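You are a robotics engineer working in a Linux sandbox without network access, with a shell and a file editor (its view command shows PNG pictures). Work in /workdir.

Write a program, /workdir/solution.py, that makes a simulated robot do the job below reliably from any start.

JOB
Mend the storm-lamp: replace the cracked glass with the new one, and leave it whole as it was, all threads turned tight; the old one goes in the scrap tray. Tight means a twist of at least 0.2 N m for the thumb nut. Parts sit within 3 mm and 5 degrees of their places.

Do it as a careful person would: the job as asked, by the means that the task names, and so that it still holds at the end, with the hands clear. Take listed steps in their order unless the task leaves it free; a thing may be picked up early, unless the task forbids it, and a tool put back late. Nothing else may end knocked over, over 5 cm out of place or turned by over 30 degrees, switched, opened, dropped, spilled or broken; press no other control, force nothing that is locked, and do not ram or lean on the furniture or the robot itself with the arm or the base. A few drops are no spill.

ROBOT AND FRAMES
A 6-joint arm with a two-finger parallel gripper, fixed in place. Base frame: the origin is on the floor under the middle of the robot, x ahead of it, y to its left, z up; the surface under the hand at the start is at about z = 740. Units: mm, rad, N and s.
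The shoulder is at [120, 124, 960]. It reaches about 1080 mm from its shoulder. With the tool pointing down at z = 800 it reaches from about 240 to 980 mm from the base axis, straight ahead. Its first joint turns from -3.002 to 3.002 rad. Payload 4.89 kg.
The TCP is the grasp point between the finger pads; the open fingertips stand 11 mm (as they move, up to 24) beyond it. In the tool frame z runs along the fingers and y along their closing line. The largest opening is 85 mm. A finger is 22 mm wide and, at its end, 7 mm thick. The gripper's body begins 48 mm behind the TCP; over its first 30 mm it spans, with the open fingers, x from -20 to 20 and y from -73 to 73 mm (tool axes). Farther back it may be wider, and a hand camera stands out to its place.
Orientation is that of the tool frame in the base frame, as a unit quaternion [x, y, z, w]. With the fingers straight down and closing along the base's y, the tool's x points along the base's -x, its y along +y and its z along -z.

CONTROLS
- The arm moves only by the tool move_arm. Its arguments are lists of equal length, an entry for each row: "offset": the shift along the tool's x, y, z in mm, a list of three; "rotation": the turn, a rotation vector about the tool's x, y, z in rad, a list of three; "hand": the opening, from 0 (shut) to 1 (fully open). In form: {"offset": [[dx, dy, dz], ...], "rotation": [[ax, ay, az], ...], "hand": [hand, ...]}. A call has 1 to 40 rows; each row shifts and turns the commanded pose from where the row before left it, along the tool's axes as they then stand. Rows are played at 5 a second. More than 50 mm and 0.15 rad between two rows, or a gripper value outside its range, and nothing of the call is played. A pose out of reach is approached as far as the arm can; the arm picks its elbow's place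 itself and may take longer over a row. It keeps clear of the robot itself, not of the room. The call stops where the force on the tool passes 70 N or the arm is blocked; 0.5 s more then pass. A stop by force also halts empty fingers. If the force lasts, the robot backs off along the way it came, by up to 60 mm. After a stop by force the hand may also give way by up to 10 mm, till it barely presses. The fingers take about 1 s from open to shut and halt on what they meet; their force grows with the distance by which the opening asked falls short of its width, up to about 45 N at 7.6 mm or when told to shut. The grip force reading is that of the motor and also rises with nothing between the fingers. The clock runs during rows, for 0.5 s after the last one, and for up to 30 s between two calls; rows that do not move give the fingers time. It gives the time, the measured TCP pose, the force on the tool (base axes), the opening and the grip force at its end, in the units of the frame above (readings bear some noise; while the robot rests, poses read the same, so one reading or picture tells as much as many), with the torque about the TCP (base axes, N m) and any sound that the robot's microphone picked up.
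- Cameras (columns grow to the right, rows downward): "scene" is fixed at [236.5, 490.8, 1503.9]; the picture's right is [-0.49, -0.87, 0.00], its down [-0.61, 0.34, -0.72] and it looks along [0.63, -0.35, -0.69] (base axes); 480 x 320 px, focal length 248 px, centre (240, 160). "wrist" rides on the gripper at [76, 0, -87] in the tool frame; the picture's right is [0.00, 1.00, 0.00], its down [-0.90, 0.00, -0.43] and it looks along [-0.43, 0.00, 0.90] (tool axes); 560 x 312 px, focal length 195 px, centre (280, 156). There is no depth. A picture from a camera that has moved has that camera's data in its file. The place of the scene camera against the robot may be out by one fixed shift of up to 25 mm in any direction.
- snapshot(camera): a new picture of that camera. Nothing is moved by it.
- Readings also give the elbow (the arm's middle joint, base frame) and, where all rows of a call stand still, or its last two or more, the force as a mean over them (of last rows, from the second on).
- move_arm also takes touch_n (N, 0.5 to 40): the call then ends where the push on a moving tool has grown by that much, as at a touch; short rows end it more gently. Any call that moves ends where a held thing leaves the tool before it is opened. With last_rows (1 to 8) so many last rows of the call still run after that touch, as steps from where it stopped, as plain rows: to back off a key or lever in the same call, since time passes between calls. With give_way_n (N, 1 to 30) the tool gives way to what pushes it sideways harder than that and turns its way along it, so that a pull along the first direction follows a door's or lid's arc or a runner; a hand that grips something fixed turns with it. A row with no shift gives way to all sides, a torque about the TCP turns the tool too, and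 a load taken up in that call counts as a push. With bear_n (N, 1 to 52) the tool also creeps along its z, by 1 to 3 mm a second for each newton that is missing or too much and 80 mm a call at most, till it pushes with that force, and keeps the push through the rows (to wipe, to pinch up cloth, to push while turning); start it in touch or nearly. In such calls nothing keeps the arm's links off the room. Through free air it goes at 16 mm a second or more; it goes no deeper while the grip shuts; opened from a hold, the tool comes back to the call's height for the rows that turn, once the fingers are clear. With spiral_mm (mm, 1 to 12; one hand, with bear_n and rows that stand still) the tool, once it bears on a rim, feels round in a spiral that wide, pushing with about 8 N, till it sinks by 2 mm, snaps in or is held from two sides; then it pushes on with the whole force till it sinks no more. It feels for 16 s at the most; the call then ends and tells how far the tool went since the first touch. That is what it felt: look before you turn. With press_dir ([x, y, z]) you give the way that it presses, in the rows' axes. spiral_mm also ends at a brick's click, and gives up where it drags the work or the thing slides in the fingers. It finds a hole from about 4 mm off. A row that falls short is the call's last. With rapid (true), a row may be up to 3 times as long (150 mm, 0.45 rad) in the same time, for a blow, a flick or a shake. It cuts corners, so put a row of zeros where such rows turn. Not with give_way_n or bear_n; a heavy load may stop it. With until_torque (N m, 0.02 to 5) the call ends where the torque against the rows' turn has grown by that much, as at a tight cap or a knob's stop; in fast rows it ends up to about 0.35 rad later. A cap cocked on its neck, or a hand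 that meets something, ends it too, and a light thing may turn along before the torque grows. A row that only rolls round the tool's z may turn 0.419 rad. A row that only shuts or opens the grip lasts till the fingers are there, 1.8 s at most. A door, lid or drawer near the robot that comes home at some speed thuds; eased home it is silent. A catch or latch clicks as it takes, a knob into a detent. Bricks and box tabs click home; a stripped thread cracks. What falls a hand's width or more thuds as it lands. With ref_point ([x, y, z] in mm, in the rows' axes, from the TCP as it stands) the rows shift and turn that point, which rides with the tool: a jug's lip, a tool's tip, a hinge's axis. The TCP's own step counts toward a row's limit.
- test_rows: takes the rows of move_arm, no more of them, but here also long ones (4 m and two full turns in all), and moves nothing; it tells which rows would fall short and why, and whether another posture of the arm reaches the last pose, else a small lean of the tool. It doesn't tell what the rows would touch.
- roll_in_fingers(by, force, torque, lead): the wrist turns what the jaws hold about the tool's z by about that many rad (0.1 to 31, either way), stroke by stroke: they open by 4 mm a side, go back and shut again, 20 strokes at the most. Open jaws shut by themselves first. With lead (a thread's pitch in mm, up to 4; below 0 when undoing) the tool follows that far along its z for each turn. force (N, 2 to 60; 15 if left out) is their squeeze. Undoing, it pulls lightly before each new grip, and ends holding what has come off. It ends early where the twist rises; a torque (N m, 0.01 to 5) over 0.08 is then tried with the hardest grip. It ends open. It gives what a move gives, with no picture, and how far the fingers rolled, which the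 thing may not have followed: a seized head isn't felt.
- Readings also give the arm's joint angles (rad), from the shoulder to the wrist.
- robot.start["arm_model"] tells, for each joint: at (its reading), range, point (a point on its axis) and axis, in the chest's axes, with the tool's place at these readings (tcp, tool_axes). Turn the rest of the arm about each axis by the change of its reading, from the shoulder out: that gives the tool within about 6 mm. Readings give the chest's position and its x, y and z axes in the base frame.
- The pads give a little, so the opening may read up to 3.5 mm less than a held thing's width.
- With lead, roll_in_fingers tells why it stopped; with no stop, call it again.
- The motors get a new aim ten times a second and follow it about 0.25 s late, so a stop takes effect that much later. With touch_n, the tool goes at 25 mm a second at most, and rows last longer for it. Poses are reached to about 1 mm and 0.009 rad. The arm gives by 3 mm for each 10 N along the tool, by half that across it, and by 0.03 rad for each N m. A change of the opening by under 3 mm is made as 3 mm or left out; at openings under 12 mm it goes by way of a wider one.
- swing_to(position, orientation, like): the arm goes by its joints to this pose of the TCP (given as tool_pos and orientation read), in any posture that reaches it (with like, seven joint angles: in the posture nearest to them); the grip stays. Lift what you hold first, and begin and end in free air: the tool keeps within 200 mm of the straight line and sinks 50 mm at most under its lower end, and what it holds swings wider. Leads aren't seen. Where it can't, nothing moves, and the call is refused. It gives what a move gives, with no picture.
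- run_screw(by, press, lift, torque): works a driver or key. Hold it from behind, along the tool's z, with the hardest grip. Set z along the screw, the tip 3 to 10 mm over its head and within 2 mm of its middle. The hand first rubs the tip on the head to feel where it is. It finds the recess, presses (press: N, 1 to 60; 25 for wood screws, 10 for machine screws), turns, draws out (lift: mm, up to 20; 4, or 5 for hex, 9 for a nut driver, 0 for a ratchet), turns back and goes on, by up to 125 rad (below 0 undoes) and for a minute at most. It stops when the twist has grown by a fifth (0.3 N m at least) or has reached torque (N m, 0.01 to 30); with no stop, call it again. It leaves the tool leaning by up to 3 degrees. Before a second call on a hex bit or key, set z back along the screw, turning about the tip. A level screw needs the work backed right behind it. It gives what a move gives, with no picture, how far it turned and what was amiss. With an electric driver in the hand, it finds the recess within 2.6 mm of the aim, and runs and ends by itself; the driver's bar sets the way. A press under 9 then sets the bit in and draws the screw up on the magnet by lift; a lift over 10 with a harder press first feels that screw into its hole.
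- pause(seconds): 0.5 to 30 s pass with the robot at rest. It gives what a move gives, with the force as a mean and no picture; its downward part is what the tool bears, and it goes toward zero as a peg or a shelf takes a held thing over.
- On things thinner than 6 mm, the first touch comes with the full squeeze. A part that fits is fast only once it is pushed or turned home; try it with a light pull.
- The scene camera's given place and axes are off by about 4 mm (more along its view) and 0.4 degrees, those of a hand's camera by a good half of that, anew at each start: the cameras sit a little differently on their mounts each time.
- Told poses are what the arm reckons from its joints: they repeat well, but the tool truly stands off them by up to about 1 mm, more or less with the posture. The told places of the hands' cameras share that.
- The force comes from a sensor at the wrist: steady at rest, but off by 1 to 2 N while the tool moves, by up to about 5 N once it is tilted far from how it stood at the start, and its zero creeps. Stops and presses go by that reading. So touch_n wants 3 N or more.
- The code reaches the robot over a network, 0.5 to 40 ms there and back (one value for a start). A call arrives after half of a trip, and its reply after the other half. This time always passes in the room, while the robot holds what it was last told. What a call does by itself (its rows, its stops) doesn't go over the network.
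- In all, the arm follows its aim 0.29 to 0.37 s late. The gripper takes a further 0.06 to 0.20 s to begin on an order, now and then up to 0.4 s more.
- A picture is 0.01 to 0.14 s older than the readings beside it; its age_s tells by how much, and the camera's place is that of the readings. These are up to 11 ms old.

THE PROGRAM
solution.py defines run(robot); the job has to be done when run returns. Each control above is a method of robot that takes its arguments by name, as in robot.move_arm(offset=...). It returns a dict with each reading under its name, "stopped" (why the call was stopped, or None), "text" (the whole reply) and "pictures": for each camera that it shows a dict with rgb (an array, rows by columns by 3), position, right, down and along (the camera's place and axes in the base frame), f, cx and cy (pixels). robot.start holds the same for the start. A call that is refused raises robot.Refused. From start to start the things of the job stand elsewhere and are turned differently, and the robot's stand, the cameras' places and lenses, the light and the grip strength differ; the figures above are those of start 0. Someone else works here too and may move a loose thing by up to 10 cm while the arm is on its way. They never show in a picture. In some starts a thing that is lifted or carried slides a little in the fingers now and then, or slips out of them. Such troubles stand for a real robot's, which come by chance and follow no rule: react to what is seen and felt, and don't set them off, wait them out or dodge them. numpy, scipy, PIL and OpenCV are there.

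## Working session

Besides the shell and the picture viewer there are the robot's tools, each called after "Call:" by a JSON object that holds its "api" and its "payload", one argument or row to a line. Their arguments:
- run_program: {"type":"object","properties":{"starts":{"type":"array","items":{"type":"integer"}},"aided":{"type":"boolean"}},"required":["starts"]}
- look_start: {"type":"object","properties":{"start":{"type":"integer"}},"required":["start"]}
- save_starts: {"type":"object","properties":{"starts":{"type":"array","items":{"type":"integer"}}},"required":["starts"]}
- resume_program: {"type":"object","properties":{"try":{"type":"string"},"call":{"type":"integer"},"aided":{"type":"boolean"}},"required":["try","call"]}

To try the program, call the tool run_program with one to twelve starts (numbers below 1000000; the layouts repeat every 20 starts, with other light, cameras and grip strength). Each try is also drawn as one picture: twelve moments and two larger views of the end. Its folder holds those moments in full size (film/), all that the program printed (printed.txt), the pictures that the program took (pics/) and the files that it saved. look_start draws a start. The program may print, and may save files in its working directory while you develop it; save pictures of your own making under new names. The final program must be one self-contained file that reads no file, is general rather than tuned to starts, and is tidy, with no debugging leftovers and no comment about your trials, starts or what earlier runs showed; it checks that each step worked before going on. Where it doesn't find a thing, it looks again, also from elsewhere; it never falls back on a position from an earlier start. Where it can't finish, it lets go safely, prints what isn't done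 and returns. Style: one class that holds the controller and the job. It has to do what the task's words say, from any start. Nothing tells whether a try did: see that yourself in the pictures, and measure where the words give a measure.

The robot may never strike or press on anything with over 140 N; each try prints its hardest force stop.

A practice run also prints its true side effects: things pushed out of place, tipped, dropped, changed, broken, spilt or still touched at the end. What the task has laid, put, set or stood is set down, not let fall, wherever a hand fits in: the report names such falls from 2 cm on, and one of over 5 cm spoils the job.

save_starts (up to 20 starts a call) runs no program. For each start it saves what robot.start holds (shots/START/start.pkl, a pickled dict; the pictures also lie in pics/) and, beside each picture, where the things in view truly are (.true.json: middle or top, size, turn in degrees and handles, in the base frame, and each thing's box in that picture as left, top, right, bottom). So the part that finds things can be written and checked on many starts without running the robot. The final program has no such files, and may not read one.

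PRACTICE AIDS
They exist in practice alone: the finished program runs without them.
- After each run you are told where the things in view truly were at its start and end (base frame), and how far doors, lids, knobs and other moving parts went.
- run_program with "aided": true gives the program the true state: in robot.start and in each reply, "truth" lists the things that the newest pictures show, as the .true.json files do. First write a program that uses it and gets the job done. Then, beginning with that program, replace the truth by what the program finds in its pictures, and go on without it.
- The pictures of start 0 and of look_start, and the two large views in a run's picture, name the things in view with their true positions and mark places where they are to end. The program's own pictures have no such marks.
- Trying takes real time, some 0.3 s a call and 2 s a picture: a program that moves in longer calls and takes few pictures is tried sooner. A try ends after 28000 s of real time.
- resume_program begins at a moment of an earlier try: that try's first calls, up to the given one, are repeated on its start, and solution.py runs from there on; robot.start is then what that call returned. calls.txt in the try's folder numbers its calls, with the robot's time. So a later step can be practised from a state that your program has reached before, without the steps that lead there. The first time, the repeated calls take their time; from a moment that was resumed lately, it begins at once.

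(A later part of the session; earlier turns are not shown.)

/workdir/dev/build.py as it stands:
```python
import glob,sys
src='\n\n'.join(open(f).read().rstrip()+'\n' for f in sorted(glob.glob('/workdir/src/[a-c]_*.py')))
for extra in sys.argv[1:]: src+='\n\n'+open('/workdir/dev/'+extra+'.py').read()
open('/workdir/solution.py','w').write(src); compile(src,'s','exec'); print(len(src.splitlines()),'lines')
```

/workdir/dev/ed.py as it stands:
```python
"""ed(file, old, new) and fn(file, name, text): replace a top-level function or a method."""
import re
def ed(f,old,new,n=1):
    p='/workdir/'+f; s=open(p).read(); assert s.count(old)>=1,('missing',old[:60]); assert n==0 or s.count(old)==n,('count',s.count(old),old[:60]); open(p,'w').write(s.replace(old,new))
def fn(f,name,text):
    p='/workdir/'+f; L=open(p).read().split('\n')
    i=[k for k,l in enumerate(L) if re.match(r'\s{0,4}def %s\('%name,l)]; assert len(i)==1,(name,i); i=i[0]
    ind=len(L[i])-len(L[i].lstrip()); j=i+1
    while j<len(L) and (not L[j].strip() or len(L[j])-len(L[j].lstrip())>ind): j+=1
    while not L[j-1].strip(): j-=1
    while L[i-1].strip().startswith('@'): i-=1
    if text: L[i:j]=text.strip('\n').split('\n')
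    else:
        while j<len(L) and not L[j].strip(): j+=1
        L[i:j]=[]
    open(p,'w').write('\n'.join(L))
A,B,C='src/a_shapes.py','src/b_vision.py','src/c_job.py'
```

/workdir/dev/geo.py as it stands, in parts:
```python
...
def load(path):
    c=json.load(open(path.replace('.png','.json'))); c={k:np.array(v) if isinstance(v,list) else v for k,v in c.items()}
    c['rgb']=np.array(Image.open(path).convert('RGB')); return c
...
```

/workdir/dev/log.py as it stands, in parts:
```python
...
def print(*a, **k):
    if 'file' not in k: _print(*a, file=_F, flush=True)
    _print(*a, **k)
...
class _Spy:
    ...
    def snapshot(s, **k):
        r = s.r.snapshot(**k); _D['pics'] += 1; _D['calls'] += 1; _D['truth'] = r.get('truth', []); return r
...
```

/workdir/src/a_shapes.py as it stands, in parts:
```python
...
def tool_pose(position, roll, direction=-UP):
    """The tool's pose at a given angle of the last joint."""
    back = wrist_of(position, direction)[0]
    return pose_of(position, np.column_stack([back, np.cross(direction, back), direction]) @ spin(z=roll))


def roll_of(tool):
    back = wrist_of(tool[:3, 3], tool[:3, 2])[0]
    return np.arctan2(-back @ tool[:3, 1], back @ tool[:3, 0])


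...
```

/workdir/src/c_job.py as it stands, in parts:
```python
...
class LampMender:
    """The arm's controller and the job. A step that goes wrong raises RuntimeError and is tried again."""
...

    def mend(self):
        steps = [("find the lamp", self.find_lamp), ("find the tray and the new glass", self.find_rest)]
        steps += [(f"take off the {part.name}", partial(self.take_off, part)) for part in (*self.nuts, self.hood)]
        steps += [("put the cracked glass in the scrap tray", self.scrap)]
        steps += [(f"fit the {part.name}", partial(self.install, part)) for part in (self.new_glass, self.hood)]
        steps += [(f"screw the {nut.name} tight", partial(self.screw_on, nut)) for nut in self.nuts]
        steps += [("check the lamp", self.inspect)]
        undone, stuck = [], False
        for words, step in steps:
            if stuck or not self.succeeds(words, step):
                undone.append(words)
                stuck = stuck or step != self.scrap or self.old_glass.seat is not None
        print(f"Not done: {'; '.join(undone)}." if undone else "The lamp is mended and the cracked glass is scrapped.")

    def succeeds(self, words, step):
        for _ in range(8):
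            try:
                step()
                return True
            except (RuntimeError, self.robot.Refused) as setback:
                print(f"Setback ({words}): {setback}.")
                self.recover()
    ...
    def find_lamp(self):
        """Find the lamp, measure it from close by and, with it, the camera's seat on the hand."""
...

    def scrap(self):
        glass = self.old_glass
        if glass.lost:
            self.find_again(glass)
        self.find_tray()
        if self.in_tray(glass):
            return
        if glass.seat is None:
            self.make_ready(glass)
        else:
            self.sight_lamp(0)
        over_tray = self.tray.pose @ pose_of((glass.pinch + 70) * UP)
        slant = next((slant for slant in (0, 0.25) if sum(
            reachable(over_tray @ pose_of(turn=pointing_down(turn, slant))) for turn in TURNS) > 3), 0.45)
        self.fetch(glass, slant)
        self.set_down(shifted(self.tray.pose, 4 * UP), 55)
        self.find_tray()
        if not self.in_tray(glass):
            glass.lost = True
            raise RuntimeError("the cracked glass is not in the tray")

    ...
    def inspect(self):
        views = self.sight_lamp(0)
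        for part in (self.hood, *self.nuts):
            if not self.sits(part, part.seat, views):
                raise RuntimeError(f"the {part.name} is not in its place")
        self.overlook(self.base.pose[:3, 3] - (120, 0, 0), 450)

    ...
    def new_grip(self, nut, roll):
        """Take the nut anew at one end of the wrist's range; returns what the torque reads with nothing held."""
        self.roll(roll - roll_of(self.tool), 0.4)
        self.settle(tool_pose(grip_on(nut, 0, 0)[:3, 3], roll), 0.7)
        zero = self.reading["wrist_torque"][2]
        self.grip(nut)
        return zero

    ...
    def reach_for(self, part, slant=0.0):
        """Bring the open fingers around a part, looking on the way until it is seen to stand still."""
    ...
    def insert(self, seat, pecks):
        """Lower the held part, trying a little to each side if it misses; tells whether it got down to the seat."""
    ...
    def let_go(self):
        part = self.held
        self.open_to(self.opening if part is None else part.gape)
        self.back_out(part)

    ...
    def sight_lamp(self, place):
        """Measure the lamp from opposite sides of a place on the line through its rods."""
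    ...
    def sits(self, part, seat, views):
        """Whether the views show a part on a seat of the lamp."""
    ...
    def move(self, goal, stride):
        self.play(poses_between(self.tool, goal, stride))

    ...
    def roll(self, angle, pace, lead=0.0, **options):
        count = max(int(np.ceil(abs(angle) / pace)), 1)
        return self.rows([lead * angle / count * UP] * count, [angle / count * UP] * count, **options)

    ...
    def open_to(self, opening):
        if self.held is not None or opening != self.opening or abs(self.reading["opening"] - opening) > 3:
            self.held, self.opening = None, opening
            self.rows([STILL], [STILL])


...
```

View /workdir/runs/025_start9848/film.png

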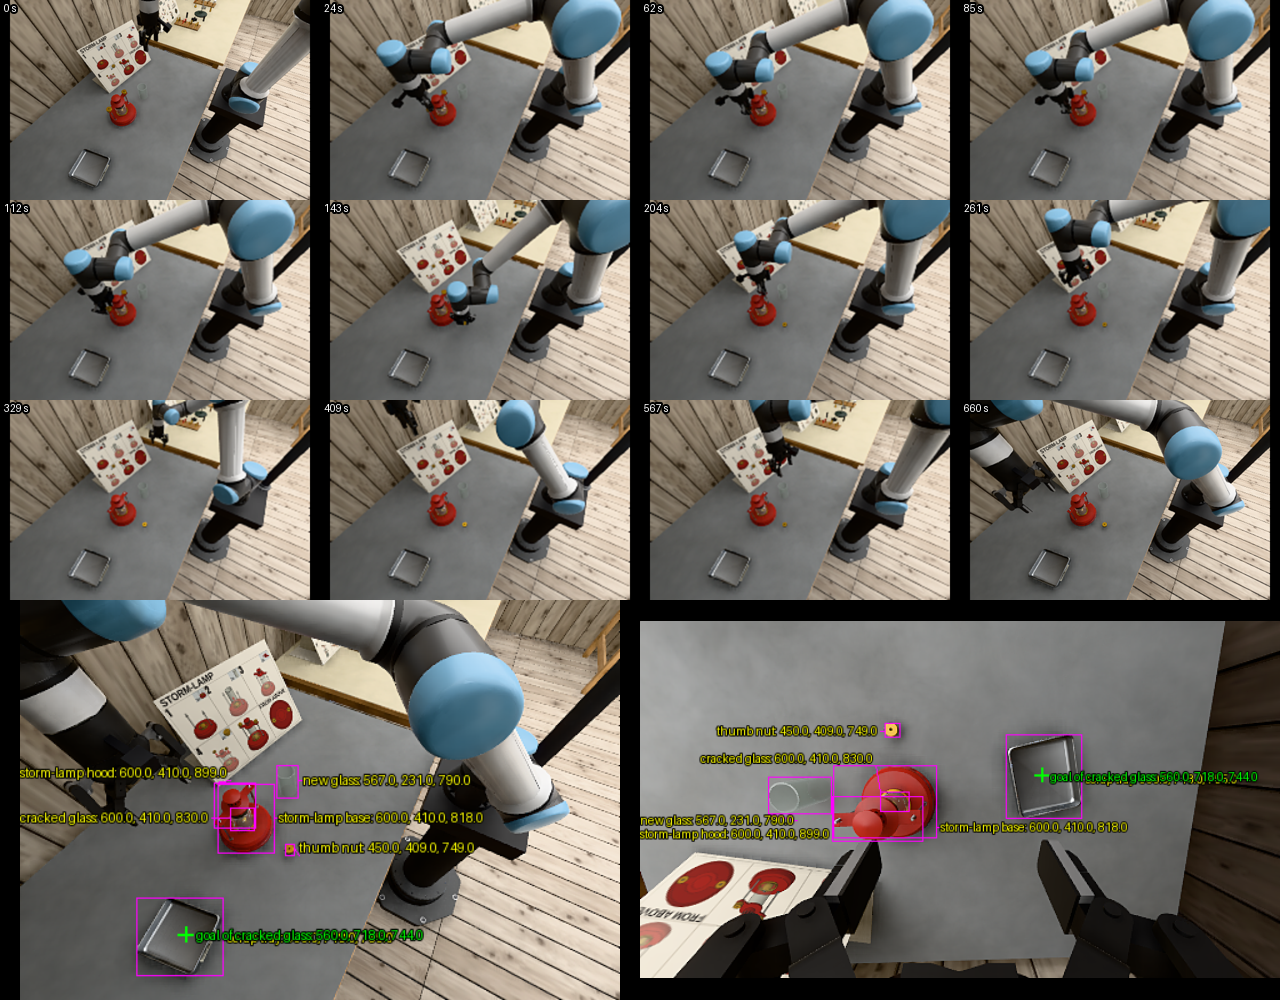

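```bash
cd /workdir && cp solution.py sol_025.py && python dev/build.py log; cat runs/025_start9848/printed.txt | head -3; grep -h "!!" runs/0*/log.txt | grep -i "left\|thud" | cut -c1-220 | head -40
```

```text
1533 lines
Setback (take off the second nut): the second nut has slipped out of the fingers.
Setback (take off the second nut): the second nut is nowhere in sight.
Setback (take off the second nut): the second nut is nowhere in sight.
   !! [] 362.3 [549.6, 108.7, 880.9] stopped in row 7: the held thing left the tool; th
   !! [] 454.1 [474.1, 127.6, 868.5] stopped in row 5: the held thing left the tool; th
   !! [] 678.2 [449.6, 470.6, 792.9] stopped in row 2: the held thing left the tool; th
   !! [] 456.6 [584.8, 275.3, 792.3] stopped in row 2: the held thing left the tool; th
```

Call:
{"api": "resume_program", "payload": {
  "try": "025_start9848",
  "call": 0,
  "aided": true
}}

```text
refused: call: 1 to 333 in that try
```

Call:
{"api": "run_program", "payload": {
  "starts": [9848,12050],
  "aided": true
}}

```text
start 9848: the program ran to its end; ended at 724 s after 380 calls; force stops 0; side effects: none; picture: runs/026_start9848/film.png
truly, at the start (base frame, mm): new glass middle [566.0, 240.0, 790.0], turned -139.0 degrees; storm-lamp hood middle [600.0, 410.0, 899.0], turned -90.0 degrees; thumb nut middle [600.0, 470.0, 893.0], turned -90.0 degrees; thumb nut middle [600.0, 350.0, 893.0], turned -90.0 degrees; cracked glass middle [600.0, 410.0, 830.0], turned -90.0 degrees; scrap tray top [560.0, 718.0, 744.0], turned -80.0 degrees; leaflet middle [833.0, 107.0, 873.0], turned -100.0 degrees; storm-lamp base middle [600.0, 410.0, 818.0], turned -90.0 degrees
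truly, at the end (base frame, mm): new glass middle [600.0, 410.0, 830.0], turned 177.0 degrees; storm-lamp hood middle [599.0, 411.0, 899.0], turned -91.0 degrees; thumb nut middle [601.0, 470.0, 893.0], turned -14.0 degrees; thumb nut middle [598.0, 350.0, 893.0], turned -17.0 degrees; cracked glass middle [560.0, 721.0, 794.0], turned -122.0 degrees; scrap tray top [560.0, 718.0, 744.0], turned -80.0 degrees; storm-lamp base middle [599.0, 410.0, 818.0], turned -91.0 degrees
The lamp is mended and the cracked glass is scrapped.

start 12050: the program ran to its end; ended at 741 s after 426 calls; force stops 0; side effects: none; picture: runs/026_start12050/film.png
truly, at the start (base frame, mm): new glass middle [613.0, 55.0, 790.0], turned 123.0 degrees; storm-lamp hood middle [650.0, 260.0, 899.0], turned -90.0 degrees; thumb nut middle [650.0, 320.0, 893.0], turned -90.0 degrees; thumb nut middle [650.0, 200.0, 893.0], turned -90.0 degrees; cracked glass middle [650.0, 260.0, 830.0], turned -90.0 degrees; scrap tray top [795.0, 556.0, 744.0], turned -128.0 degrees
truly, at the end (base frame, mm): new glass middle [651.0, 260.0, 830.0], turned 113.0 degrees; storm-lamp hood middle [650.0, 261.0, 899.0], turned -90.0 degrees; thumb nut middle [651.0, 320.0, 893.0], turned 18.0 degrees; thumb nut middle [650.0, 200.0, 893.0], turned -4.0 degrees; cracked glass middle [799.0, 555.0, 794.0], turned -16.0 degrees; scrap tray top [795.0, 556.0, 744.0], turned -128.0 degrees; storm-lamp base middle [650.0, 260.0, 818.0], turned -90.0 degrees
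The lamp is mended and the cracked glass is scrapped.
```

```bash
cd /workdir && sed -n 96,140p runs/025_start9848/calls.txt | tr '\n' ';'; echo; python - <<'E'
import json,glob,os
for f in sorted(glob.glob('runs/025_start9848/pics/*_wrist.json'),key=lambda f:int(os.path.basename(f).split('_')[0]))[14:30]:
    j=json.load(open(f)); print(os.path.basename(f),{k:v for k,v in j.items() if k in('position','time_s','clock','age_s')})
E
sed -n '/take_off second/,/take_off hood/p' runs/026_start9848/log.txt | tail -14 | cut -c1-200
```

```text
96 194.3 s move_arm;97 198.1 s move_arm;98 199.2 s move_arm;99 202.9 s move_arm;100 204.2 s move_arm;101 207.9 s move_arm;102 209.2 s move_arm;103 213.0 s move_arm;104 214.1 s move_arm;105 215.6 s move_arm;106 219.3 s move_arm;107 220.4 s move_arm;108 224.2 s move_arm;109 225.3 s move_arm;110 226.6 s move_arm;111 230.3 s move_arm;112 231.7 s move_arm;113 235.4 s move_arm;114 236.9 s move_arm;115 240.6 s move_arm;116 241.9 s move_arm;117 244.2 s move_arm;118 245.8 s move_arm;119 246.9 s move_arm;120 248.8 s move_arm;121 251.1 s move_arm;122 252.4 s move_arm;123 254.0 s move_arm;124 255.3 s move_arm;125 255.3 s snapshot;126 261.1 s move_arm;127 261.2 s snapshot;128 263.1 s move_arm;129 263.1 s snapshot;130 265.2 s move_arm;131 265.2 s snapshot;132 266.8 s move_arm;133 266.9 s snapshot;134 269.3 s move_arm;135 269.3 s snapshot;136 273.0 s move_arm;137 273.1 s snapshot;138 275.7 s move_arm;139 275.7 s snapshot;140 280.9 s move_arm;
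038_wrist.json {'position': [601.3, 394.2, 1029.5], 'age_s': 0.097}
040_wrist.json {'position': [601.6, 394.3, 999.6], 'age_s': 0.093}
089_wrist.json {'position': [479.7, 340.3, 882.6], 'age_s': 0.106}
094_wrist.json {'position': [479.8, 340.3, 885.8], 'age_s': 0.122}
098_wrist.json {'position': [669.3, 317.8, 1042.8], 'age_s': 0.102}
101_wrist.json {'position': [532.2, 381.6, 1042.3], 'age_s': 0.101}
104_wrist.json {'position': [599.2, 425.3, 1029.9], 'age_s': 0.122}
107_wrist.json {'position': [599.9, 425.0, 1000.3], 'age_s': 0.104}
155_wrist.json {'position': [669.0, 317.7, 1072.7], 'age_s': 0.117}
158_wrist.json {'position': [531.6, 381.8, 1072.6], 'age_s': 0.115}
160_wrist.json {'position': [549.6, 237.4, 1120.9], 'age_s': 0.114}
162_wrist.json {'position': [492.6, 429.0, 1120.7], 'age_s': 0.095}
164_wrist.json {'position': [449.9, 409.7, 1209.8], 'age_s': 0.123}
166_wrist.json {'position': [448.2, 109.7, 1210.5], 'age_s': 0.096}
168_wrist.json {'position': [414.9, 653.1, 1206.9], 'age_s': 0.095}
171_wrist.json {'position': [633.2, 398.6, 1209.3], 'age_s': 0.111}
  210 c102 p22   turn_nut second nut False by -5.70 z147.63 roll -2.85 T-0.03 F[0.7, 1.1, -2.9] 
  217 c105 p22   grip second nut o26.9 g38.5 F[-1.7, 1.5, 0.6] 
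  220 c106 p22   turn_nut second nut False by -5.70 z148.53 roll -2.85 T-0.02 F[0.6, 0.6, -2.0] 
  228 c110 p22   grip second nut o26.9 g38.7 F[-0.4, 2.1, 0.8] 
  232 c111 p22   turn_nut second nut False by -5.70 z149.44 roll -2.85 T-0.05 F[1.4, 0.8, -2.8] 
  238 c114 p22   grip second nut o26.9 g38.6 F[-0.9, 2.8, 0.2] 
  242 c115 p22   turn_nut second nut False by -5.70 z150.00 roll -2.85 T-0.01 F[0.3, -0.3, -0.1] 
  246 c117 p22   comes_free second nut True [0.07, -0.21, -0.45] 
  248 c119 p22   > park
  254 c121 p23    check_grasp False (1.5 -0.2 -30.1 h86.2 l0.0) err[ 0.5  0.1 -0.6] y-59.0 t0 [1.0, 1.0, 1.0, 1.0, 1.0, 1.0, 0.07, 1.0, 0.13, 1.0]
  255 c122 p23    feel False (484.8 310.9 748.3 h176.6 l0.1) F[0.3, 0.4, 1.3] 
  258 c123 p23    feel True (485.0 310.9 739.2 h176.6 l0.1) F[0.6, 0.5, 0.4] 
  260 c126 p24    locate second nut True (485.1 310.6 740.0 h176.5 l0.0) err[ 0.1  0.6 -0. ] y-59.0 t0 [0.96]
  260 c126 p24  > take_off hood
```

```bash
cd /workdir && cat > solution.py <<'E'
def run(robot):
    print(robot.start["text"][:900])
    for c in ("wrist", "scene"):
        r = robot.snapshot(camera=c)
        print([(t["name"], t.get("centre"), t.get("tilt")) for t in r["truth"] if "nut" in t["name"] or "new" in t["name"]])
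E
```

```text
(no output)
```

Call:
{"api": "resume_program", "payload": {
  "try": "025_start9848",
  "call": 122,
  "aided": true
}}

```text
start 9848: the program ran to its end; ended at 253 s after 2 calls; force stops 0; side effects: storm nut2 on the floor; picture: runs/027_start9848/film.png
truly, at the start (base frame, mm): new glass middle [566.0, 240.0, 790.0], turned -139.0 degrees; storm-lamp hood middle [600.0, 410.0, 899.0], turned -90.0 degrees; thumb nut middle [600.0, 470.0, 893.0], turned -90.0 degrees; thumb nut middle [600.0, 350.0, 893.0], turned -90.0 degrees; cracked glass middle [600.0, 410.0, 830.0], turned -90.0 degrees; scrap tray top [560.0, 718.0, 744.0], turned -80.0 degrees; leaflet middle [833.0, 107.0, 873.0], turned -100.0 degrees; storm-lamp base middle [600.0, 410.0, 818.0], turned -90.0 degrees
truly, at the end (base frame, mm): new glass middle [567.0, 231.0, 790.0], turned -122.0 degrees; storm-lamp hood middle [600.0, 410.0, 899.0], turned -90.0 degrees; thumb nut middle [450.0, 409.0, 749.0], turned -45.0 degrees; cracked glass middle [600.0, 410.0, 830.0], turned -90.0 degrees; scrap tray top [560.0, 718.0, 744.0], turned -80.0 degrees; storm-lamp base middle [600.0, 410.0, 818.0], turned -90.0 degrees; leaflet middle [833.0, 107.0, 873.0], turned -100.0 degrees; scrap tray middle [560.0, 718.0, 755.0], turned -80.0 degrees
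clock: 252.4
tool_pos: [550.2, 333.1, 972.8]
orientation: [0.948, -0.317, 0.001, -0.001]
ft_force: [-0.5, 0.4, -0.3]
wrist_torque: [-0.03, -0.05, -0.02]
opening: 38.1
grip_force: 0.0
joint angles: [0.368, 0.276, 0.0, 1.7, 1.981, 1.569, -2.128]
elbow: [166.0, 47.9, 1369.1]
joints allow a turn about the tool's z of: [5.061, -0.873]
chest position: [0.1, 0.0, 960.1]
chest axes: [[1.0, 0.0, 0.0], [0.0, 1.0, 0.0], [0.0, 0.0, 1.0]]
[('new glass', [567.0, 231.0, 790.0], 0), ('thumb nut', [450.0, 409.0, 749.0], 0), ('thumb nut', [-424.0, 1113.0, 9.0], 180)]
[('new glass', [567.0, 231.0, 790.0], 0), ('thumb nut', [450.0, 409.0, 749.0], 0)]
```

Call:
{"api": "resume_program", "payload": {
  "try": "025_start9848",
  "call": 121,
  "aided": true
}}

```text
start 9848: the program ran to its end; ended at 251 s after 2 calls; force stops 0; side effects: storm nut2 on the floor; picture: runs/028_start9848/film.png
truly, at the start (base frame, mm): new glass middle [566.0, 240.0, 790.0], turned -139.0 degrees; storm-lamp hood middle [600.0, 410.0, 899.0], turned -90.0 degrees; thumb nut middle [600.0, 470.0, 893.0], turned -90.0 degrees; thumb nut middle [600.0, 350.0, 893.0], turned -90.0 degrees; cracked glass middle [600.0, 410.0, 830.0], turned -90.0 degrees; scrap tray top [560.0, 718.0, 744.0], turned -80.0 degrees; leaflet middle [833.0, 107.0, 873.0], turned -100.0 degrees; storm-lamp base middle [600.0, 410.0, 818.0], turned -90.0 degrees
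truly, at the end (base frame, mm): new glass middle [567.0, 231.0, 790.0], turned -122.0 degrees; storm-lamp hood middle [600.0, 410.0, 899.0], turned -90.0 degrees; thumb nut middle [450.0, 409.0, 749.0], turned -45.0 degrees; cracked glass middle [600.0, 410.0, 830.0], turned -90.0 degrees; scrap tray top [560.0, 718.0, 744.0], turned -80.0 degrees; storm-lamp base middle [600.0, 410.0, 818.0], turned -90.0 degrees; leaflet middle [833.0, 107.0, 873.0], turned -100.0 degrees; scrap tray middle [560.0, 718.0, 755.0], turned -80.0 degrees
clock: 251.1
tool_pos: [550.5, 333.2, 948.2]
orientation: [0.948, -0.317, 0.001, -0.001]
ft_force: [-0.5, 0.8, -0.4]
mean force: [-0.55, 0.83, -0.29]
wrist_torque: [-0.09, -0.08, 0.01]
opening: 38.1
grip_force: 0.0
joint angles: [0.368, 0.302, 0.0, 1.735, 2.04, 1.569, -2.128]
elbow: [174.9, 52.0, 1366.0]
joints allow a turn about the tool's z of: [5.061, -0.873]
chest position: [0.1, 0.0, 960.1]
chest axes: [[1.0, 0.0, 0.0], [0.0, 1.0, 0.0], [0.0, 0.0, 1.0]]
heard: thud, thud
[('new glass', [567.0, 231.0, 790.0], 0), ('thumb nut', [450.0, 409.0, 749.0], 0), ('thumb nut', [-178.0, 919.0, 18.0], 102)]
[('new glass', [567.0, 231.0, 790.0], 0), ('thumb nut', [450.0, 409.0, 749.0], 0)]
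```

Call:
{"api": "resume_program", "payload": {
  "try": "025_start9848",
  "call": 120,
  "aided": true
}}

```text
start 9848: the program ran to its end; ended at 249 s after 2 calls; force stops 0; side effects: storm nut2 on the floor; picture: runs/029_start9848/film.png
truly, at the start (base frame, mm): new glass middle [566.0, 240.0, 790.0], turned -139.0 degrees; storm-lamp hood middle [600.0, 410.0, 899.0], turned -90.0 degrees; thumb nut middle [600.0, 470.0, 893.0], turned -90.0 degrees; thumb nut middle [600.0, 350.0, 893.0], turned -90.0 degrees; cracked glass middle [600.0, 410.0, 830.0], turned -90.0 degrees; scrap tray top [560.0, 718.0, 744.0], turned -80.0 degrees; leaflet middle [833.0, 107.0, 873.0], turned -100.0 degrees; storm-lamp base middle [600.0, 410.0, 818.0], turned -90.0 degrees
truly, at the end (base frame, mm): new glass middle [567.0, 231.0, 790.0], turned -122.0 degrees; storm-lamp hood middle [600.0, 410.0, 899.0], turned -90.0 degrees; thumb nut middle [450.0, 409.0, 749.0], turned -45.0 degrees; thumb nut middle [348.0, 178.0, 754.0], turned -44.0 degrees; cracked glass middle [600.0, 410.0, 830.0], turned -90.0 degrees; scrap tray top [560.0, 718.0, 744.0], turned -80.0 degrees; storm-lamp base middle [600.0, 410.0, 818.0], turned -90.0 degrees; leaflet middle [833.0, 107.0, 873.0], turned -100.0 degrees; scrap tray middle [560.0, 718.0, 755.0], turned -80.0 degrees
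clock: 248.8
tool_pos: [550.5, 333.2, 948.2]
orientation: [0.948, -0.317, 0.002, -0.002]
ft_force: [-0.7, 0.7, -0.1]
wrist_torque: [-0.07, -0.1, 0.01]
opening: 0.0
grip_force: 31.5
joint angles: [0.368, 0.302, 0.0, 1.735, 2.04, 1.569, -2.128]
elbow: [175.0, 51.9, 1366.1]
joints allow a turn about the tool's z of: [5.061, -0.873]
chest position: [0.1, 0.0, 960.1]
chest axes: [[1.0, 0.0, 0.0], [0.0, 1.0, 0.0], [0.0, 0.0, 1.0]]
stopped in row 6: the held thing left the tool; the commanded pose is now the measured one
[('new glass', [567.0, 231.0, 790.0], 0), ('thumb nut', [450.0, 409.0, 749.0], 0), ('thumb nut', [364.0, 165.0, 754.0], 88)]
[('new glass', [567.0, 231.0, 790.0], 0), ('thumb nut', [450.0, 409.0, 749.0], 0), ('thumb nut', [352.0, 176.0, 754.0], 85)]
```

Call:
{"api": "resume_program", "payload": {
  "try": "025_start9848",
  "call": 119,
  "aided": true
}}

```text
start 9848: the program ran to its end; ended at 247 s after 2 calls; force stops 0; side effects: storm nut2 is still touched; picture: runs/030_start9848/film.png
truly, at the start (base frame, mm): new glass middle [566.0, 240.0, 790.0], turned -139.0 degrees; storm-lamp hood middle [600.0, 410.0, 899.0], turned -90.0 degrees; thumb nut middle [600.0, 470.0, 893.0], turned -90.0 degrees; thumb nut middle [600.0, 350.0, 893.0], turned -90.0 degrees; cracked glass middle [600.0, 410.0, 830.0], turned -90.0 degrees; scrap tray top [560.0, 718.0, 744.0], turned -80.0 degrees; leaflet middle [833.0, 107.0, 873.0], turned -100.0 degrees; storm-lamp base middle [600.0, 410.0, 818.0], turned -90.0 degrees
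truly, at the end (base frame, mm): new glass middle [566.0, 240.0, 790.0], turned -139.0 degrees; storm-lamp hood middle [600.0, 410.0, 899.0], turned -90.0 degrees; thumb nut middle [450.0, 409.0, 749.0], turned -45.0 degrees; thumb nut middle [600.0, 350.0, 928.0], turned 35.0 degrees; cracked glass middle [600.0, 410.0, 830.0], turned -90.0 degrees; scrap tray top [560.0, 718.0, 744.0], turned -80.0 degrees; storm-lamp base middle [600.0, 410.0, 818.0], turned -90.0 degrees; leaflet middle [833.0, 107.0, 873.0], turned -100.0 degrees; scrap tray middle [560.0, 718.0, 755.0], turned -80.0 degrees
clock: 246.9
tool_pos: [600.0, 349.8, 947.6]
orientation: [0.999, 0.035, -0.001, 0.001]
ft_force: [-0.5, 0.5, -0.6]
wrist_torque: [-0.06, -0.1, 0.0]
opening: 26.9
grip_force: 38.9
joint angles: [0.365, 0.415, 0.0, 1.573, 1.984, 1.573, -2.847]
elbow: [218.0, 67.9, 1349.1]
joints allow a turn about the tool's z of: [5.76, -0.175]
chest position: [0.1, 0.0, 960.1]
chest axes: [[1.0, 0.0, 0.0], [0.0, 1.0, 0.0], [0.0, 0.0, 1.0]]
[('new glass', [566.0, 240.0, 790.0], 0), ('thumb nut', [450.0, 409.0, 749.0], 0), ('thumb nut', [600.0, 350.0, 928.0], 0)]
[('new glass', [566.0, 240.0, 790.0], 0), ('thumb nut', [450.0, 409.0, 749.0], 0), ('thumb nut', [600.0, 350.0, 928.0], 0)]
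```

```bash
cd /workdir && cat > /tmp/e2.py <<'E'
import sys; sys.path.insert(0,'/workdir/dev')
from ed import *
fn(C,'mend','''
    def mend(self):
        steps = [("find the lamp", self.find_lamp), ("find the tray and the new glass", self.find_rest)]
        steps += [(f"take off the {part.name}", self.take_off, part) for part in (*self.nuts, self.hood)]
        steps += [("put the cracked glass in the scrap tray", self.scrap, self.old_glass)]
        steps += [(f"fit the {part.name}", self.install, part) for part in (self.new_glass, self.hood)]
        steps += [(f"screw the {nut.name} tight", self.screw_on, nut) for nut in self.nuts]
        steps += [("check the lamp", self.inspect)]
        undone, stuck = [], False
        for words, step, *parts in steps:
            if stuck or not self.succeeds(words, partial(step, *parts)):
                undone.append(words)
                stuck = stuck or self.holds_up(step, *parts)
        print(f"Not done: {'; '.join(undone)}." if undone else "The lamp is mended and the cracked glass is scrapped.")

    def holds_up(self, step, part=None):
        """Whether the later steps depend on one that has failed."""
        if step in (self.take_off, self.scrap):
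            return part.seat is not None
        return step != self.screw_on
''')
ed(C,'''    def scrap(self):
        glass = self.old_glass
''','''    def scrap(self, glass):
''')
ed(C,'''            if not self.sits(part, part.seat, views):
                raise RuntimeError(f"the {part.name} is not in its place")''','''            if part.seat is None or not self.sits(part, part.seat, views):
                raise RuntimeError(f"the {part.name} is not in its place")''')
E
python /tmp/e2.py; python dev/build.py log; cat dev/drop.py | head -60; cat dev/dl.sh dev/cfg.py
```

```text
1538 lines
# ---- development: let parts fall on purpose, then recover
_rng = None
def _drop(self, part, tilt, height):
    self.fetch(part)
    spots = np.c_[MAP_X.ravel(), MAP_Y.ravel()]
    room = self.room.ravel() - part.radius
    for thing in self.known(part):
        room = np.minimum(room, np.linalg.norm(spots - thing.pose[:2, 3], axis=1) - thing.radius - part.radius)
    fs = np.linalg.norm(spots - SHOULDER[:2], axis=1)
    spot = spots[(np.linalg.norm(spots - part.pose[:2, 3], axis=1) + 5 * np.maximum(_rng.uniform(70, 130) - room, 0) + 1000 * (abs(fs - 580) > 150)).argmin()]
    for _ in range(200):
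        a = _rng.uniform(0, 6.28)
        tool = tool_pose(np.array([*spot, 900.]), _rng.uniform(-2, 2), spin(np.cos(a) * tilt, np.sin(a) * tilt, 0) @ -UP)
        tool[2, 3] += TABLE + height - carried(tool @ self.grasp, part.skin)[:, 2].min()
        if reachable(tool) and self.clearance(tool, part.gape) > 15: break
    self.travel(tool)
    self.open_to(part.gape); part.lost = True
    self.recover()
    _say(self, 'DROPPED', part.name, tilt, height)
def _again(self, part):
    def step():
        if part.lost: self.find_again(part)
        self.make_ready(part)
    ok = self.succeeds('right the ' + part.name, step)
    self.look()
    _say(self, 'RIGHTED' if ok else 'FAILED', part.name, _p(part.pose), _true(part))
    return ok
def _mend(self):
    global _rng
    _rng = np.random.default_rng(int(self.robot.start['pictures']['wrist']['rgb'].sum()) + SEED)
    self.succeeds('lamp', self.find_lamp); self.succeeds('rest', self.find_rest)
    if WHAT == 'glass':
        part = self.new_glass
    else:
        for part in (self.nuts[:1] if WHAT == 'nut' else (*self.nuts, self.hood)):
            self.succeeds('off', partial(self.take_off, part))
    for n in range(TIMES):
        try:
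            _drop(self, part, _rng.uniform(*TILT), _rng.uniform(*HEIGHT))
        except RuntimeError as e:
            print('drop failed', e); self.recover()
        if not _again(self, part): break
LampMender.mend = _mend
#!/bin/bash
# short view of a drop test's logs
for d in runs/$1; do echo "== $d"; awk '/DROPPED/{f=1} f' $d/log.txt | grep -E "${2:-DROPPED|RIGHTED|FAILED|Setback|examine|choose_grip.*None|check_grasp|!!|failed| grip }" | sed -E 's/ c[0-9]+ / /; s/  +/ /g; s/\[([0-9.]+, ){4,}([0-9.]+, [0-9.]+)\]$/[..\2]/' | cut -c1-170; done
WHAT,TIMES,TILT,HEIGHT,SEED='hood',5,(0.4,0.9),(30,80),0
```

```bash
cd /workdir && cat > dev/lose.py <<'E'
_park = LampMender.park
def _lose(self):
    part = self.held
    if part is not self.nuts[1]: return _park(self)
    pose = part.pose
    self.move(tool_pose(np.array([self.tool[0, 3], self.tool[1, 3], 1020.]), roll_of(self.tool)), 25)
    self.move(tool_pose(np.array([230, 500, 1020.]), 0), 25)
    self.open_to(part.gape); part.lost = True; part.pose = pose
    raise RuntimeError('lost on purpose')
LampMender.park = _lose
E
python dev/build.py log lose
```

```text
1550 lines
```

Call:
{"api": "run_program", "payload": {
  "starts": [8],
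  "aided": true
}}

```text
start 8: the program ran to its end; ended at 1590 s after 821 calls; force stops 0; side effects: storm nut2 on the floor; picture: runs/031_start8/film.png
truly, at the start (base frame, mm): new glass middle [566.0, 240.0, 790.0], turned -139.0 degrees; storm-lamp hood middle [600.0, 410.0, 899.0], turned -90.0 degrees; thumb nut middle [600.0, 470.0, 893.0], turned -90.0 degrees; thumb nut middle [600.0, 350.0, 893.0], turned -90.0 degrees; cracked glass middle [600.0, 410.0, 830.0], turned -90.0 degrees; scrap tray top [560.0, 718.0, 744.0], turned -80.0 degrees; leaflet middle [833.0, 107.0, 873.0], turned -100.0 degrees
truly, at the end (base frame, mm): new glass middle [599.0, 410.0, 830.0], turned -164.0 degrees; storm-lamp hood middle [599.0, 410.0, 899.0], turned -90.0 degrees; thumb nut middle [600.0, 470.0, 893.0], turned -19.0 degrees; cracked glass middle [562.0, 720.0, 794.0], turned -100.0 degrees; scrap tray top [560.0, 718.0, 744.0], turned -80.0 degrees; storm-lamp base middle [600.0, 410.0, 818.0], turned -90.0 degrees; scrap tray middle [560.0, 718.0, 755.0], turned -80.0 degrees; leaflet middle [833.0, 107.0, 873.0], turned -100.0 degrees
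Setback (take off the second nut): lost on purpose.
Setback (take off the second nut): the second nut is nowhere in sight.
Setback (take off the second nut): the second nut is nowhere in sight.
Setback (take off the second nut): the second nut is nowhere in sight.
Setback (take off the second nut): the second nut is nowhere in sight.
Setback (take off the second nut): the second nut is nowhere in sight.
Setback (take off the second nut): the second nut is nowhere in sight.
Setback (take off the second nut): the second nut is nowhere in sight.
Setback (screw the second nut tight): the second nut is nowhere in sight.
Setback (screw the second nut tight): the second nut is nowhere in sight.
Setback (screw the second nut tight): the second nut is nowhere in sight.
Setback (screw the second nut tight): the second nut is nowhere in sight.
Setback (screw the second nut tight): the second nut is nowhere in sight.
Setback (screw the second nut tight): the second nut is nowhere in sight.
Setback (screw the second nut tight): the second nut is nowhere in sight.
Setback (screw the second nut tight): the second nut is nowhere in sight.
Setback (check the lamp): the second nut is not in its place.
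Setback (check the lamp): the second nut is not in its place.
Setback (check the lamp): the second nut is not in its place.
Setback (check the lamp): the second nut is not in its place.
Setback (check the lamp): the second nut is not in its place.
Setback (check the lamp): the second nut is not in its place.
Setback (check the lamp): the second nut is not in its place.
Setback (check the lamp): the second nut is not in its place.
Not done: take off the second nut; screw the second nut tight; check the lamp.
```

```bash
cd /workdir && python dev/build.py && awk 'length>120' solution.py; md5sum solution.py; cp solution.py sol_032.py
```

```text
1451 lines
413131f0c8e8fc1af9bb86bf0f894aea  solution.py
```

Call:
{"api": "run_program", "payload": {
  "starts": [14252,15353,16454,17555,18656,19757,20858,21959,23060,24161,25262,26368]
}}

```text
start 14252: the program ran to its end; ended at 722 s after 383 calls; force stops 0; side effects: none; picture: runs/032_start14252/film.png
truly, at the start (base frame, mm): new glass middle [670.0, -24.0, 790.0], turned -90.0 degrees; storm-lamp hood middle [600.0, 260.0, 899.0], turned -90.0 degrees; thumb nut middle [600.0, 320.0, 893.0], turned -90.0 degrees; thumb nut middle [600.0, 200.0, 893.0], turned -90.0 degrees; cracked glass middle [600.0, 260.0, 830.0], turned -90.0 degrees; scrap tray top [534.0, 524.0, 744.0], turned -85.0 degrees; storm-lamp base middle [600.0, 260.0, 818.0], turned -90.0 degrees; leaflet middle [856.0, 90.0, 873.0], turned -100.0 degrees
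truly, at the end (base frame, mm): new glass middle [600.0, 260.0, 830.0], turned -84.0 degrees; storm-lamp hood middle [600.0, 260.0, 899.0], turned -91.0 degrees; thumb nut middle [600.0, 320.0, 893.0], turned 7.0 degrees; thumb nut middle [599.0, 200.0, 893.0], turned 5.0 degrees; cracked glass middle [537.0, 526.0, 794.0], turned -105.0 degrees; scrap tray top [534.0, 524.0, 744.0], turned -85.0 degrees; storm-lamp base middle [599.0, 260.0, 818.0], turned -91.0 degrees; scrap tray middle [534.0, 524.0, 755.0], turned -85.0 degrees
The lamp is mended and the cracked glass is scrapped.

start 15353: the program ran to its end; ended at 800 s after 435 calls; force stops 0; side effects: none; picture: runs/032_start15353/film.png
truly, at the start (base frame, mm): new glass middle [759.0, 93.0, 790.0], turned 126.0 degrees; storm-lamp hood middle [700.0, 260.0, 899.0], turned -90.0 degrees; thumb nut middle [700.0, 200.0, 893.0], turned -90.0 degrees; cracked glass middle [700.0, 260.0, 830.0], turned -90.0 degrees; scrap tray top [616.0, 489.0, 744.0], turned -88.0 degrees
truly, at the end (base frame, mm): new glass middle [700.0, 259.0, 830.0], turned 73.0 degrees; storm-lamp hood middle [700.0, 260.0, 899.0], turned -90.0 degrees; thumb nut middle [700.0, 320.0, 893.0], turned -1.0 degrees; thumb nut middle [699.0, 200.0, 893.0], turned 8.0 degrees; cracked glass middle [621.0, 491.0, 794.0], turned -88.0 degrees; scrap tray top [616.0, 489.0, 744.0], turned -88.0 degrees; storm-lamp base middle [699.0, 260.0, 818.0], turned -90.0 degrees; scrap tray middle [616.0, 489.0, 755.0], turned -88.0 degrees
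Setback (fit the new glass): the new glass has slid in the fingers.
The lamp is mended and the cracked glass is scrapped.

start 16454: the program ran to its end; ended at 717 s after 384 calls; force stops 0; side effects: none; picture: runs/032_start16454/film.png
truly, at the start (base frame, mm): new glass middle [623.0, 154.0, 790.0], turned 150.0 degrees; storm-lamp hood middle [650.0, 310.0, 899.0], turned -90.0 degrees; thumb nut middle [650.0, 370.0, 893.0], turned -90.0 degrees; thumb nut middle [650.0, 250.0, 893.0], turned -90.0 degrees; cracked glass middle [650.0, 310.0, 830.0], turned -90.0 degrees; scrap tray top [642.0, 604.0, 744.0], turned -53.0 degrees
truly, at the end (base frame, mm): new glass middle [649.0, 310.0, 830.0], turned 123.0 degrees; storm-lamp hood middle [649.0, 309.0, 899.0], turned -91.0 degrees; thumb nut middle [650.0, 370.0, 893.0], turned 7.0 degrees; thumb nut middle [649.0, 250.0, 893.0], turned 9.0 degrees; cracked glass middle [645.0, 606.0, 794.0], turned -99.0 degrees; scrap tray top [642.0, 604.0, 744.0], turned -53.0 degrees; storm-lamp base middle [650.0, 310.0, 818.0], turned -90.0 degrees
The lamp is mended and the cracked glass is scrapped.

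start 17555: the program ran to its end; ended at 696 s after 367 calls; force stops 0; side effects: none; picture: runs/032_start17555/film.png
truly, at the start (base frame, mm): new glass middle [780.0, 356.0, 790.0], turned 96.0 degrees; storm-lamp hood middle [650.0, 360.0, 899.0], turned -90.0 degrees; thumb nut middle [650.0, 420.0, 893.0], turned -90.0 degrees; thumb nut middle [650.0, 300.0, 893.0], turned -90.0 degrees; cracked glass middle [650.0, 360.0, 830.0], turned -90.0 degrees; scrap tray top [619.0, 580.0, 744.0], turned -59.0 degrees
truly, at the end (base frame, mm): new glass middle [650.0, 361.0, 830.0], turned 85.0 degrees; storm-lamp hood middle [651.0, 361.0, 899.0], turned -91.0 degrees; thumb nut middle [650.0, 420.0, 893.0], turned 14.0 degrees; thumb nut middle [649.0, 300.0, 893.0], turned 4.0 degrees; cracked glass middle [619.0, 579.0, 794.0], turned -104.0 degrees; storm-lamp base middle [650.0, 360.0, 818.0], turned -91.0 degrees; scrap tray middle [619.0, 580.0, 755.0], turned -59.0 degrees
The lamp is mended and the cracked glass is scrapped.

start 18656: the program ran to its end; ended at 750 s after 398 calls; force stops 0; side effects: none; picture: runs/032_start18656/film.png
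truly, at the start (base frame, mm): new glass middle [576.0, 144.0, 790.0], turned 80.0 degrees; storm-lamp hood middle [600.0, 310.0, 899.0], turned -90.0 degrees; thumb nut middle [600.0, 370.0, 893.0], turned -90.0 degrees; thumb nut middle [600.0, 250.0, 893.0], turned -90.0 degrees; cracked glass middle [600.0, 310.0, 830.0], turned -90.0 degrees; scrap tray top [585.0, 603.0, 744.0], turned -93.0 degrees; storm-lamp base middle [600.0, 310.0, 818.0], turned -90.0 degrees
truly, at the end (base frame, mm): new glass middle [599.0, 308.0, 830.0], turned 112.0 degrees; storm-lamp hood middle [599.0, 310.0, 899.0], turned -92.0 degrees; thumb nut middle [601.0, 369.0, 893.0], turned -9.0 degrees; thumb nut middle [598.0, 249.0, 893.0], turned 45.0 degrees; cracked glass middle [586.0, 605.0, 794.0], turned -94.0 degrees; scrap tray top [585.0, 603.0, 744.0], turned -93.0 degrees; storm-lamp base middle [599.0, 309.0, 818.0], turned -91.0 degrees
The lamp is mended and the cracked glass is scrapped.

start 19757: the program ran to its end; ended at 695 s after 375 calls; force stops 0; side effects: none; picture: runs/032_start19757/film.png
truly, at the start (base frame, mm): new glass middle [565.0, 222.0, 790.0], turned -50.0 degrees; storm-lamp hood middle [600.0, 410.0, 899.0], turned -90.0 degrees; thumb nut middle [600.0, 470.0, 893.0], turned -90.0 degrees; thumb nut middle [600.0, 350.0, 893.0], turned -90.0 degrees; cracked glass middle [600.0, 410.0, 830.0], turned -90.0 degrees; scrap tray top [574.0, 618.0, 744.0], turned -121.0 degrees; storm-lamp base middle [600.0, 410.0, 818.0], turned -90.0 degrees; leaflet middle [844.0, 34.0, 873.0], turned -85.0 degrees
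truly, at the end (base frame, mm): new glass middle [598.0, 411.0, 830.0], turned -59.0 degrees; storm-lamp hood middle [598.0, 410.0, 899.0], turned -89.0 degrees; thumb nut middle [599.0, 470.0, 893.0], turned 16.0 degrees; thumb nut middle [600.0, 350.0, 893.0], turned -33.0 degrees; cracked glass middle [576.0, 621.0, 794.0], turned -117.0 degrees; scrap tray top [574.0, 618.0, 744.0], turned -121.0 degrees; storm-lamp base middle [599.0, 410.0, 818.0], turned -90.0 degrees; scrap tray middle [574.0, 618.0, 755.0], turned -121.0 degrees
The lamp is mended and the cracked glass is scrapped.

start 20858: the program ran to its end; ended at 694 s after 380 calls; force stops 0; side effects: none; picture: runs/032_start20858/film.png
truly, at the start (base frame, mm): new glass middle [628.0, 35.0, 790.0], turned 142.0 degrees; storm-lamp hood middle [600.0, 210.0, 899.0], turned -90.0 degrees; thumb nut middle [600.0, 270.0, 893.0], turned -90.0 degrees; thumb nut middle [600.0, 150.0, 893.0], turned -90.0 degrees; cracked glass middle [600.0, 210.0, 830.0], turned -90.0 degrees; scrap tray top [715.0, 525.0, 744.0], turned -59.0 degrees; storm-lamp base middle [600.0, 210.0, 818.0], turned -90.0 degrees
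truly, at the end (base frame, mm): new glass middle [600.0, 210.0, 830.0], turned 47.0 degrees; storm-lamp hood middle [600.0, 210.0, 899.0], turned -91.0 degrees; thumb nut middle [601.0, 269.0, 893.0], turned -16.0 degrees; thumb nut middle [600.0, 149.0, 893.0], turned 12.0 degrees; cracked glass middle [716.0, 525.0, 794.0], turned -105.0 degrees; scrap tray top [715.0, 525.0, 744.0], turned -59.0 degrees; storm-lamp base middle [600.0, 209.0, 818.0], turned -90.0 degrees
The lamp is mended and the cracked glass is scrapped.

start 21959: the program ran to its end; ended at 708 s after 392 calls; force stops 0; side effects: none; picture: runs/032_start21959/film.png
truly, at the start (base frame, mm): new glass middle [533.0, -275.0, 790.0], turned 96.0 degrees; storm-lamp hood middle [600.0, 10.0, 899.0], turned -90.0 degrees; thumb nut middle [600.0, 70.0, 893.0], turned -90.0 degrees; thumb nut middle [600.0, -50.0, 893.0], turned -90.0 degrees; cracked glass middle [600.0, 10.0, 830.0], turned -90.0 degrees; scrap tray top [569.0, 263.0, 744.0], turned -124.0 degrees; storm-lamp base middle [600.0, 10.0, 818.0], turned -90.0 degrees; leaflet middle [798.0, -163.0, 873.0], turned -91.0 degrees
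truly, at the end (base frame, mm): new glass middle [600.0, 10.0, 830.0], turned 40.0 degrees; storm-lamp hood middle [600.0, 10.0, 899.0], turned -90.0 degrees; thumb nut middle [599.0, 70.0, 893.0], turned -177.0 degrees; thumb nut middle [600.0, -50.0, 893.0], turned -103.0 degrees; cracked glass middle [570.0, 265.0, 794.0], turned -101.0 degrees; scrap tray top [569.0, 263.0, 744.0], turned -124.0 degrees; storm-lamp base middle [600.0, 10.0, 818.0], turned -90.0 degrees; scrap tray middle [569.0, 263.0, 755.0], turned -124.0 degrees; leaflet middle [798.0, -163.0, 873.0], turned -91.0 degrees
The lamp is mended and the cracked glass is scrapped.

start 23060: the program ran to its end; ended at 774 s after 414 calls; force stops 0; side effects: none; picture: runs/032_start23060/film.png
truly, at the start (base frame, mm): new glass middle [668.0, -60.0, 790.0], turned -167.0 degrees; storm-lamp hood middle [650.0, 210.0, 899.0], turned -90.0 degrees; thumb nut middle [650.0, 270.0, 893.0], turned -90.0 degrees; thumb nut middle [650.0, 150.0, 893.0], turned -90.0 degrees; cracked glass middle [650.0, 210.0, 830.0], turned -90.0 degrees; scrap tray top [671.0, 494.0, 744.0], turned -60.0 degrees
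truly, at the end (base frame, mm): new glass middle [650.0, 211.0, 830.0], turned -148.0 degrees; storm-lamp hood middle [649.0, 211.0, 899.0], turned -90.0 degrees; thumb nut middle [649.0, 271.0, 893.0], turned 64.0 degrees; thumb nut middle [650.0, 151.0, 893.0], turned -56.0 degrees; cracked glass middle [670.0, 496.0, 794.0], turned -104.0 degrees; scrap tray top [671.0, 494.0, 744.0], turned -61.0 degrees; storm-lamp base middle [650.0, 211.0, 818.0], turned -90.0 degrees
Setback (take off the first nut): the first nut has slipped out of the fingers.
Setback (take off the first nut): the first nut has slipped out of the fingers.
The lamp is mended and the cracked glass is scrapped.

start 24161: the program ran to its end; ended at 699 s after 375 calls; force stops 0; side effects: none; picture: runs/032_start24161/film.png
truly, at the start (base frame, mm): new glass middle [537.0, 177.0, 790.0], turned 23.0 degrees; storm-lamp hood middle [600.0, 360.0, 899.0], turned -90.0 degrees; thumb nut middle [600.0, 420.0, 893.0], turned -90.0 degrees; thumb nut middle [600.0, 300.0, 893.0], turned -90.0 degrees; cracked glass middle [600.0, 360.0, 830.0], turned -90.0 degrees; scrap tray top [552.0, 677.0, 744.0], turned -62.0 degrees; leaflet middle [839.0, 71.0, 873.0], turned -97.0 degrees
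truly, at the end (base frame, mm): new glass middle [600.0, 359.0, 830.0], turned 13.0 degrees; storm-lamp hood middle [600.0, 360.0, 899.0], turned -91.0 degrees; thumb nut middle [600.0, 419.0, 893.0], turned -14.0 degrees; thumb nut middle [599.0, 299.0, 893.0], turned -80.0 degrees; cracked glass middle [556.0, 681.0, 794.0], turned -127.0 degrees; scrap tray top [552.0, 677.0, 744.0], turned -62.0 degrees; storm-lamp base middle [600.0, 359.0, 818.0], turned -90.0 degrees
The lamp is mended and the cracked glass is scrapped.

start 25262: the program ran to its end; ended at 720 s after 375 calls; force stops 0; side effects: none; picture: runs/032_start25262/film.png
truly, at the start (base frame, mm): new glass middle [618.0, 48.0, 790.0], turned 118.0 degrees; storm-lamp hood middle [600.0, 210.0, 899.0], turned -90.0 degrees; thumb nut middle [600.0, 270.0, 893.0], turned -90.0 degrees; thumb nut middle [600.0, 150.0, 893.0], turned -90.0 degrees; cracked glass middle [600.0, 210.0, 830.0], turned -90.0 degrees; scrap tray top [727.0, 485.0, 744.0], turned -96.0 degrees; storm-lamp base middle [600.0, 210.0, 818.0], turned -90.0 degrees
truly, at the end (base frame, mm): new glass middle [600.0, 210.0, 830.0], turned 129.0 degrees; storm-lamp hood middle [599.0, 210.0, 899.0], turned -90.0 degrees; thumb nut middle [601.0, 270.0, 893.0], turned -37.0 degrees; thumb nut middle [599.0, 150.0, 893.0], turned 2.0 degrees; cracked glass middle [733.0, 485.0, 794.0], turned -94.0 degrees; scrap tray top [727.0, 485.0, 744.0], turned -96.0 degrees; storm-lamp base middle [600.0, 210.0, 818.0], turned -91.0 degrees
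The lamp is mended and the cracked glass is scrapped.

start 26368: the program ran to its end; ended at 703 s after 390 calls; force stops 0; side effects: none; picture: runs/032_start26368/film.png
truly, at the start (base frame, mm): new glass middle [566.0, 240.0, 790.0], turned -139.0 degrees; storm-lamp hood middle [600.0, 410.0, 899.0], turned -90.0 degrees; thumb nut middle [600.0, 470.0, 893.0], turned -90.0 degrees; thumb nut middle [600.0, 350.0, 893.0], turned -90.0 degrees; cracked glass middle [600.0, 410.0, 830.0], turned -90.0 degrees; scrap tray top [560.0, 718.0, 744.0], turned -80.0 degrees
truly, at the end (base frame, mm): new glass middle [599.0, 410.0, 830.0], turned -158.0 degrees; storm-lamp hood middle [599.0, 410.0, 899.0], turned -90.0 degrees; thumb nut middle [600.0, 470.0, 893.0], turned -11.0 degrees; thumb nut middle [599.0, 350.0, 893.0], turned -16.0 degrees; cracked glass middle [560.0, 720.0, 794.0], turned -100.0 degrees; scrap tray top [560.0, 718.0, 744.0], turned -80.0 degrees; storm-lamp base middle [600.0, 410.0, 818.0], turned -90.0 degrees
The lamp is mended and the cracked glass is scrapped.
```

```bash
cd /workdir && cat > dev/probe.py <<'E'
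def _mend(self):
    self.find_lamp()
    for nut in self.nuts:
        self.sight_lamp(nut.home[0, 3]); self.reach_for(nut)
        zero = self.new_grip(nut, 0.5); T = []
        for _ in range(14):
            self.roll(-0.04, 0.04); T.append(round(self.pause() - zero, 2))
        print(nut.name, 'twist while undoing', T)
        self.let_go()
def _pause(self):
    return float(np.mean([self.robot.pause(seconds=0.5)['wrist_torque'][2] for _ in range(3)]))
LampMender.mend = _mend; LampMender.pause = _pause
E
python dev/build.py probe; tail -1 runs/032_start23060/calls.txt; python - <<'E'
import json,glob,os,sys
from PIL import Image
fs=sorted(glob.glob('runs/032_start23060/pics/*_wrist.json'),key=lambda f:int(os.path.basename(f).split('_')[0]))[15:35]
W=Image.new('RGB',(1400,4*156))
for i,f in enumerate(fs):
    print(os.path.basename(f)[:3],json.load(open(f))['position'],end='; ')
    W.paste(Image.open(f[:-5]+'.png').resize((280,156)),(280*(i%5),156*(i//5)))
W.save('/tmp/w.png')
E
```

```text
1465 lines
414 773.9 s snapshot
040 [650.6, 346.2, 1000.0]; 091 [713.5, 229.4, 1071.7]; 094 [586.0, 312.5, 1071.5]; 096 [649.6, 173.2, 1120.8]; 098 [732.6, 432.8, 914.6]; 101 [775.3, 298.1, 914.7]; 104 [748.0, 356.8, 909.6]; 109 [738.0, 354.1, 872.9]; 118 [734.6, 295.8, 1122.7]; 120 [699.0, 430.8, 915.4]; 123 [743.7, 296.6, 915.3]; 126 [725.8, 405.3, 908.1]; 129 [720.8, 414.1, 871.0]; 134 [557.2, 345.1, 893.1]; 136 [538.5, 345.5, 893.0]; 144 [572.7, 345.3, 900.2]; 147 [548.6, 410.9, 1120.2]; 150 [446.9, 396.8, 916.4]; 152 [504.1, 268.5, 915.6]; 154 [704.6, 97.5, 1042.5]; 
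```

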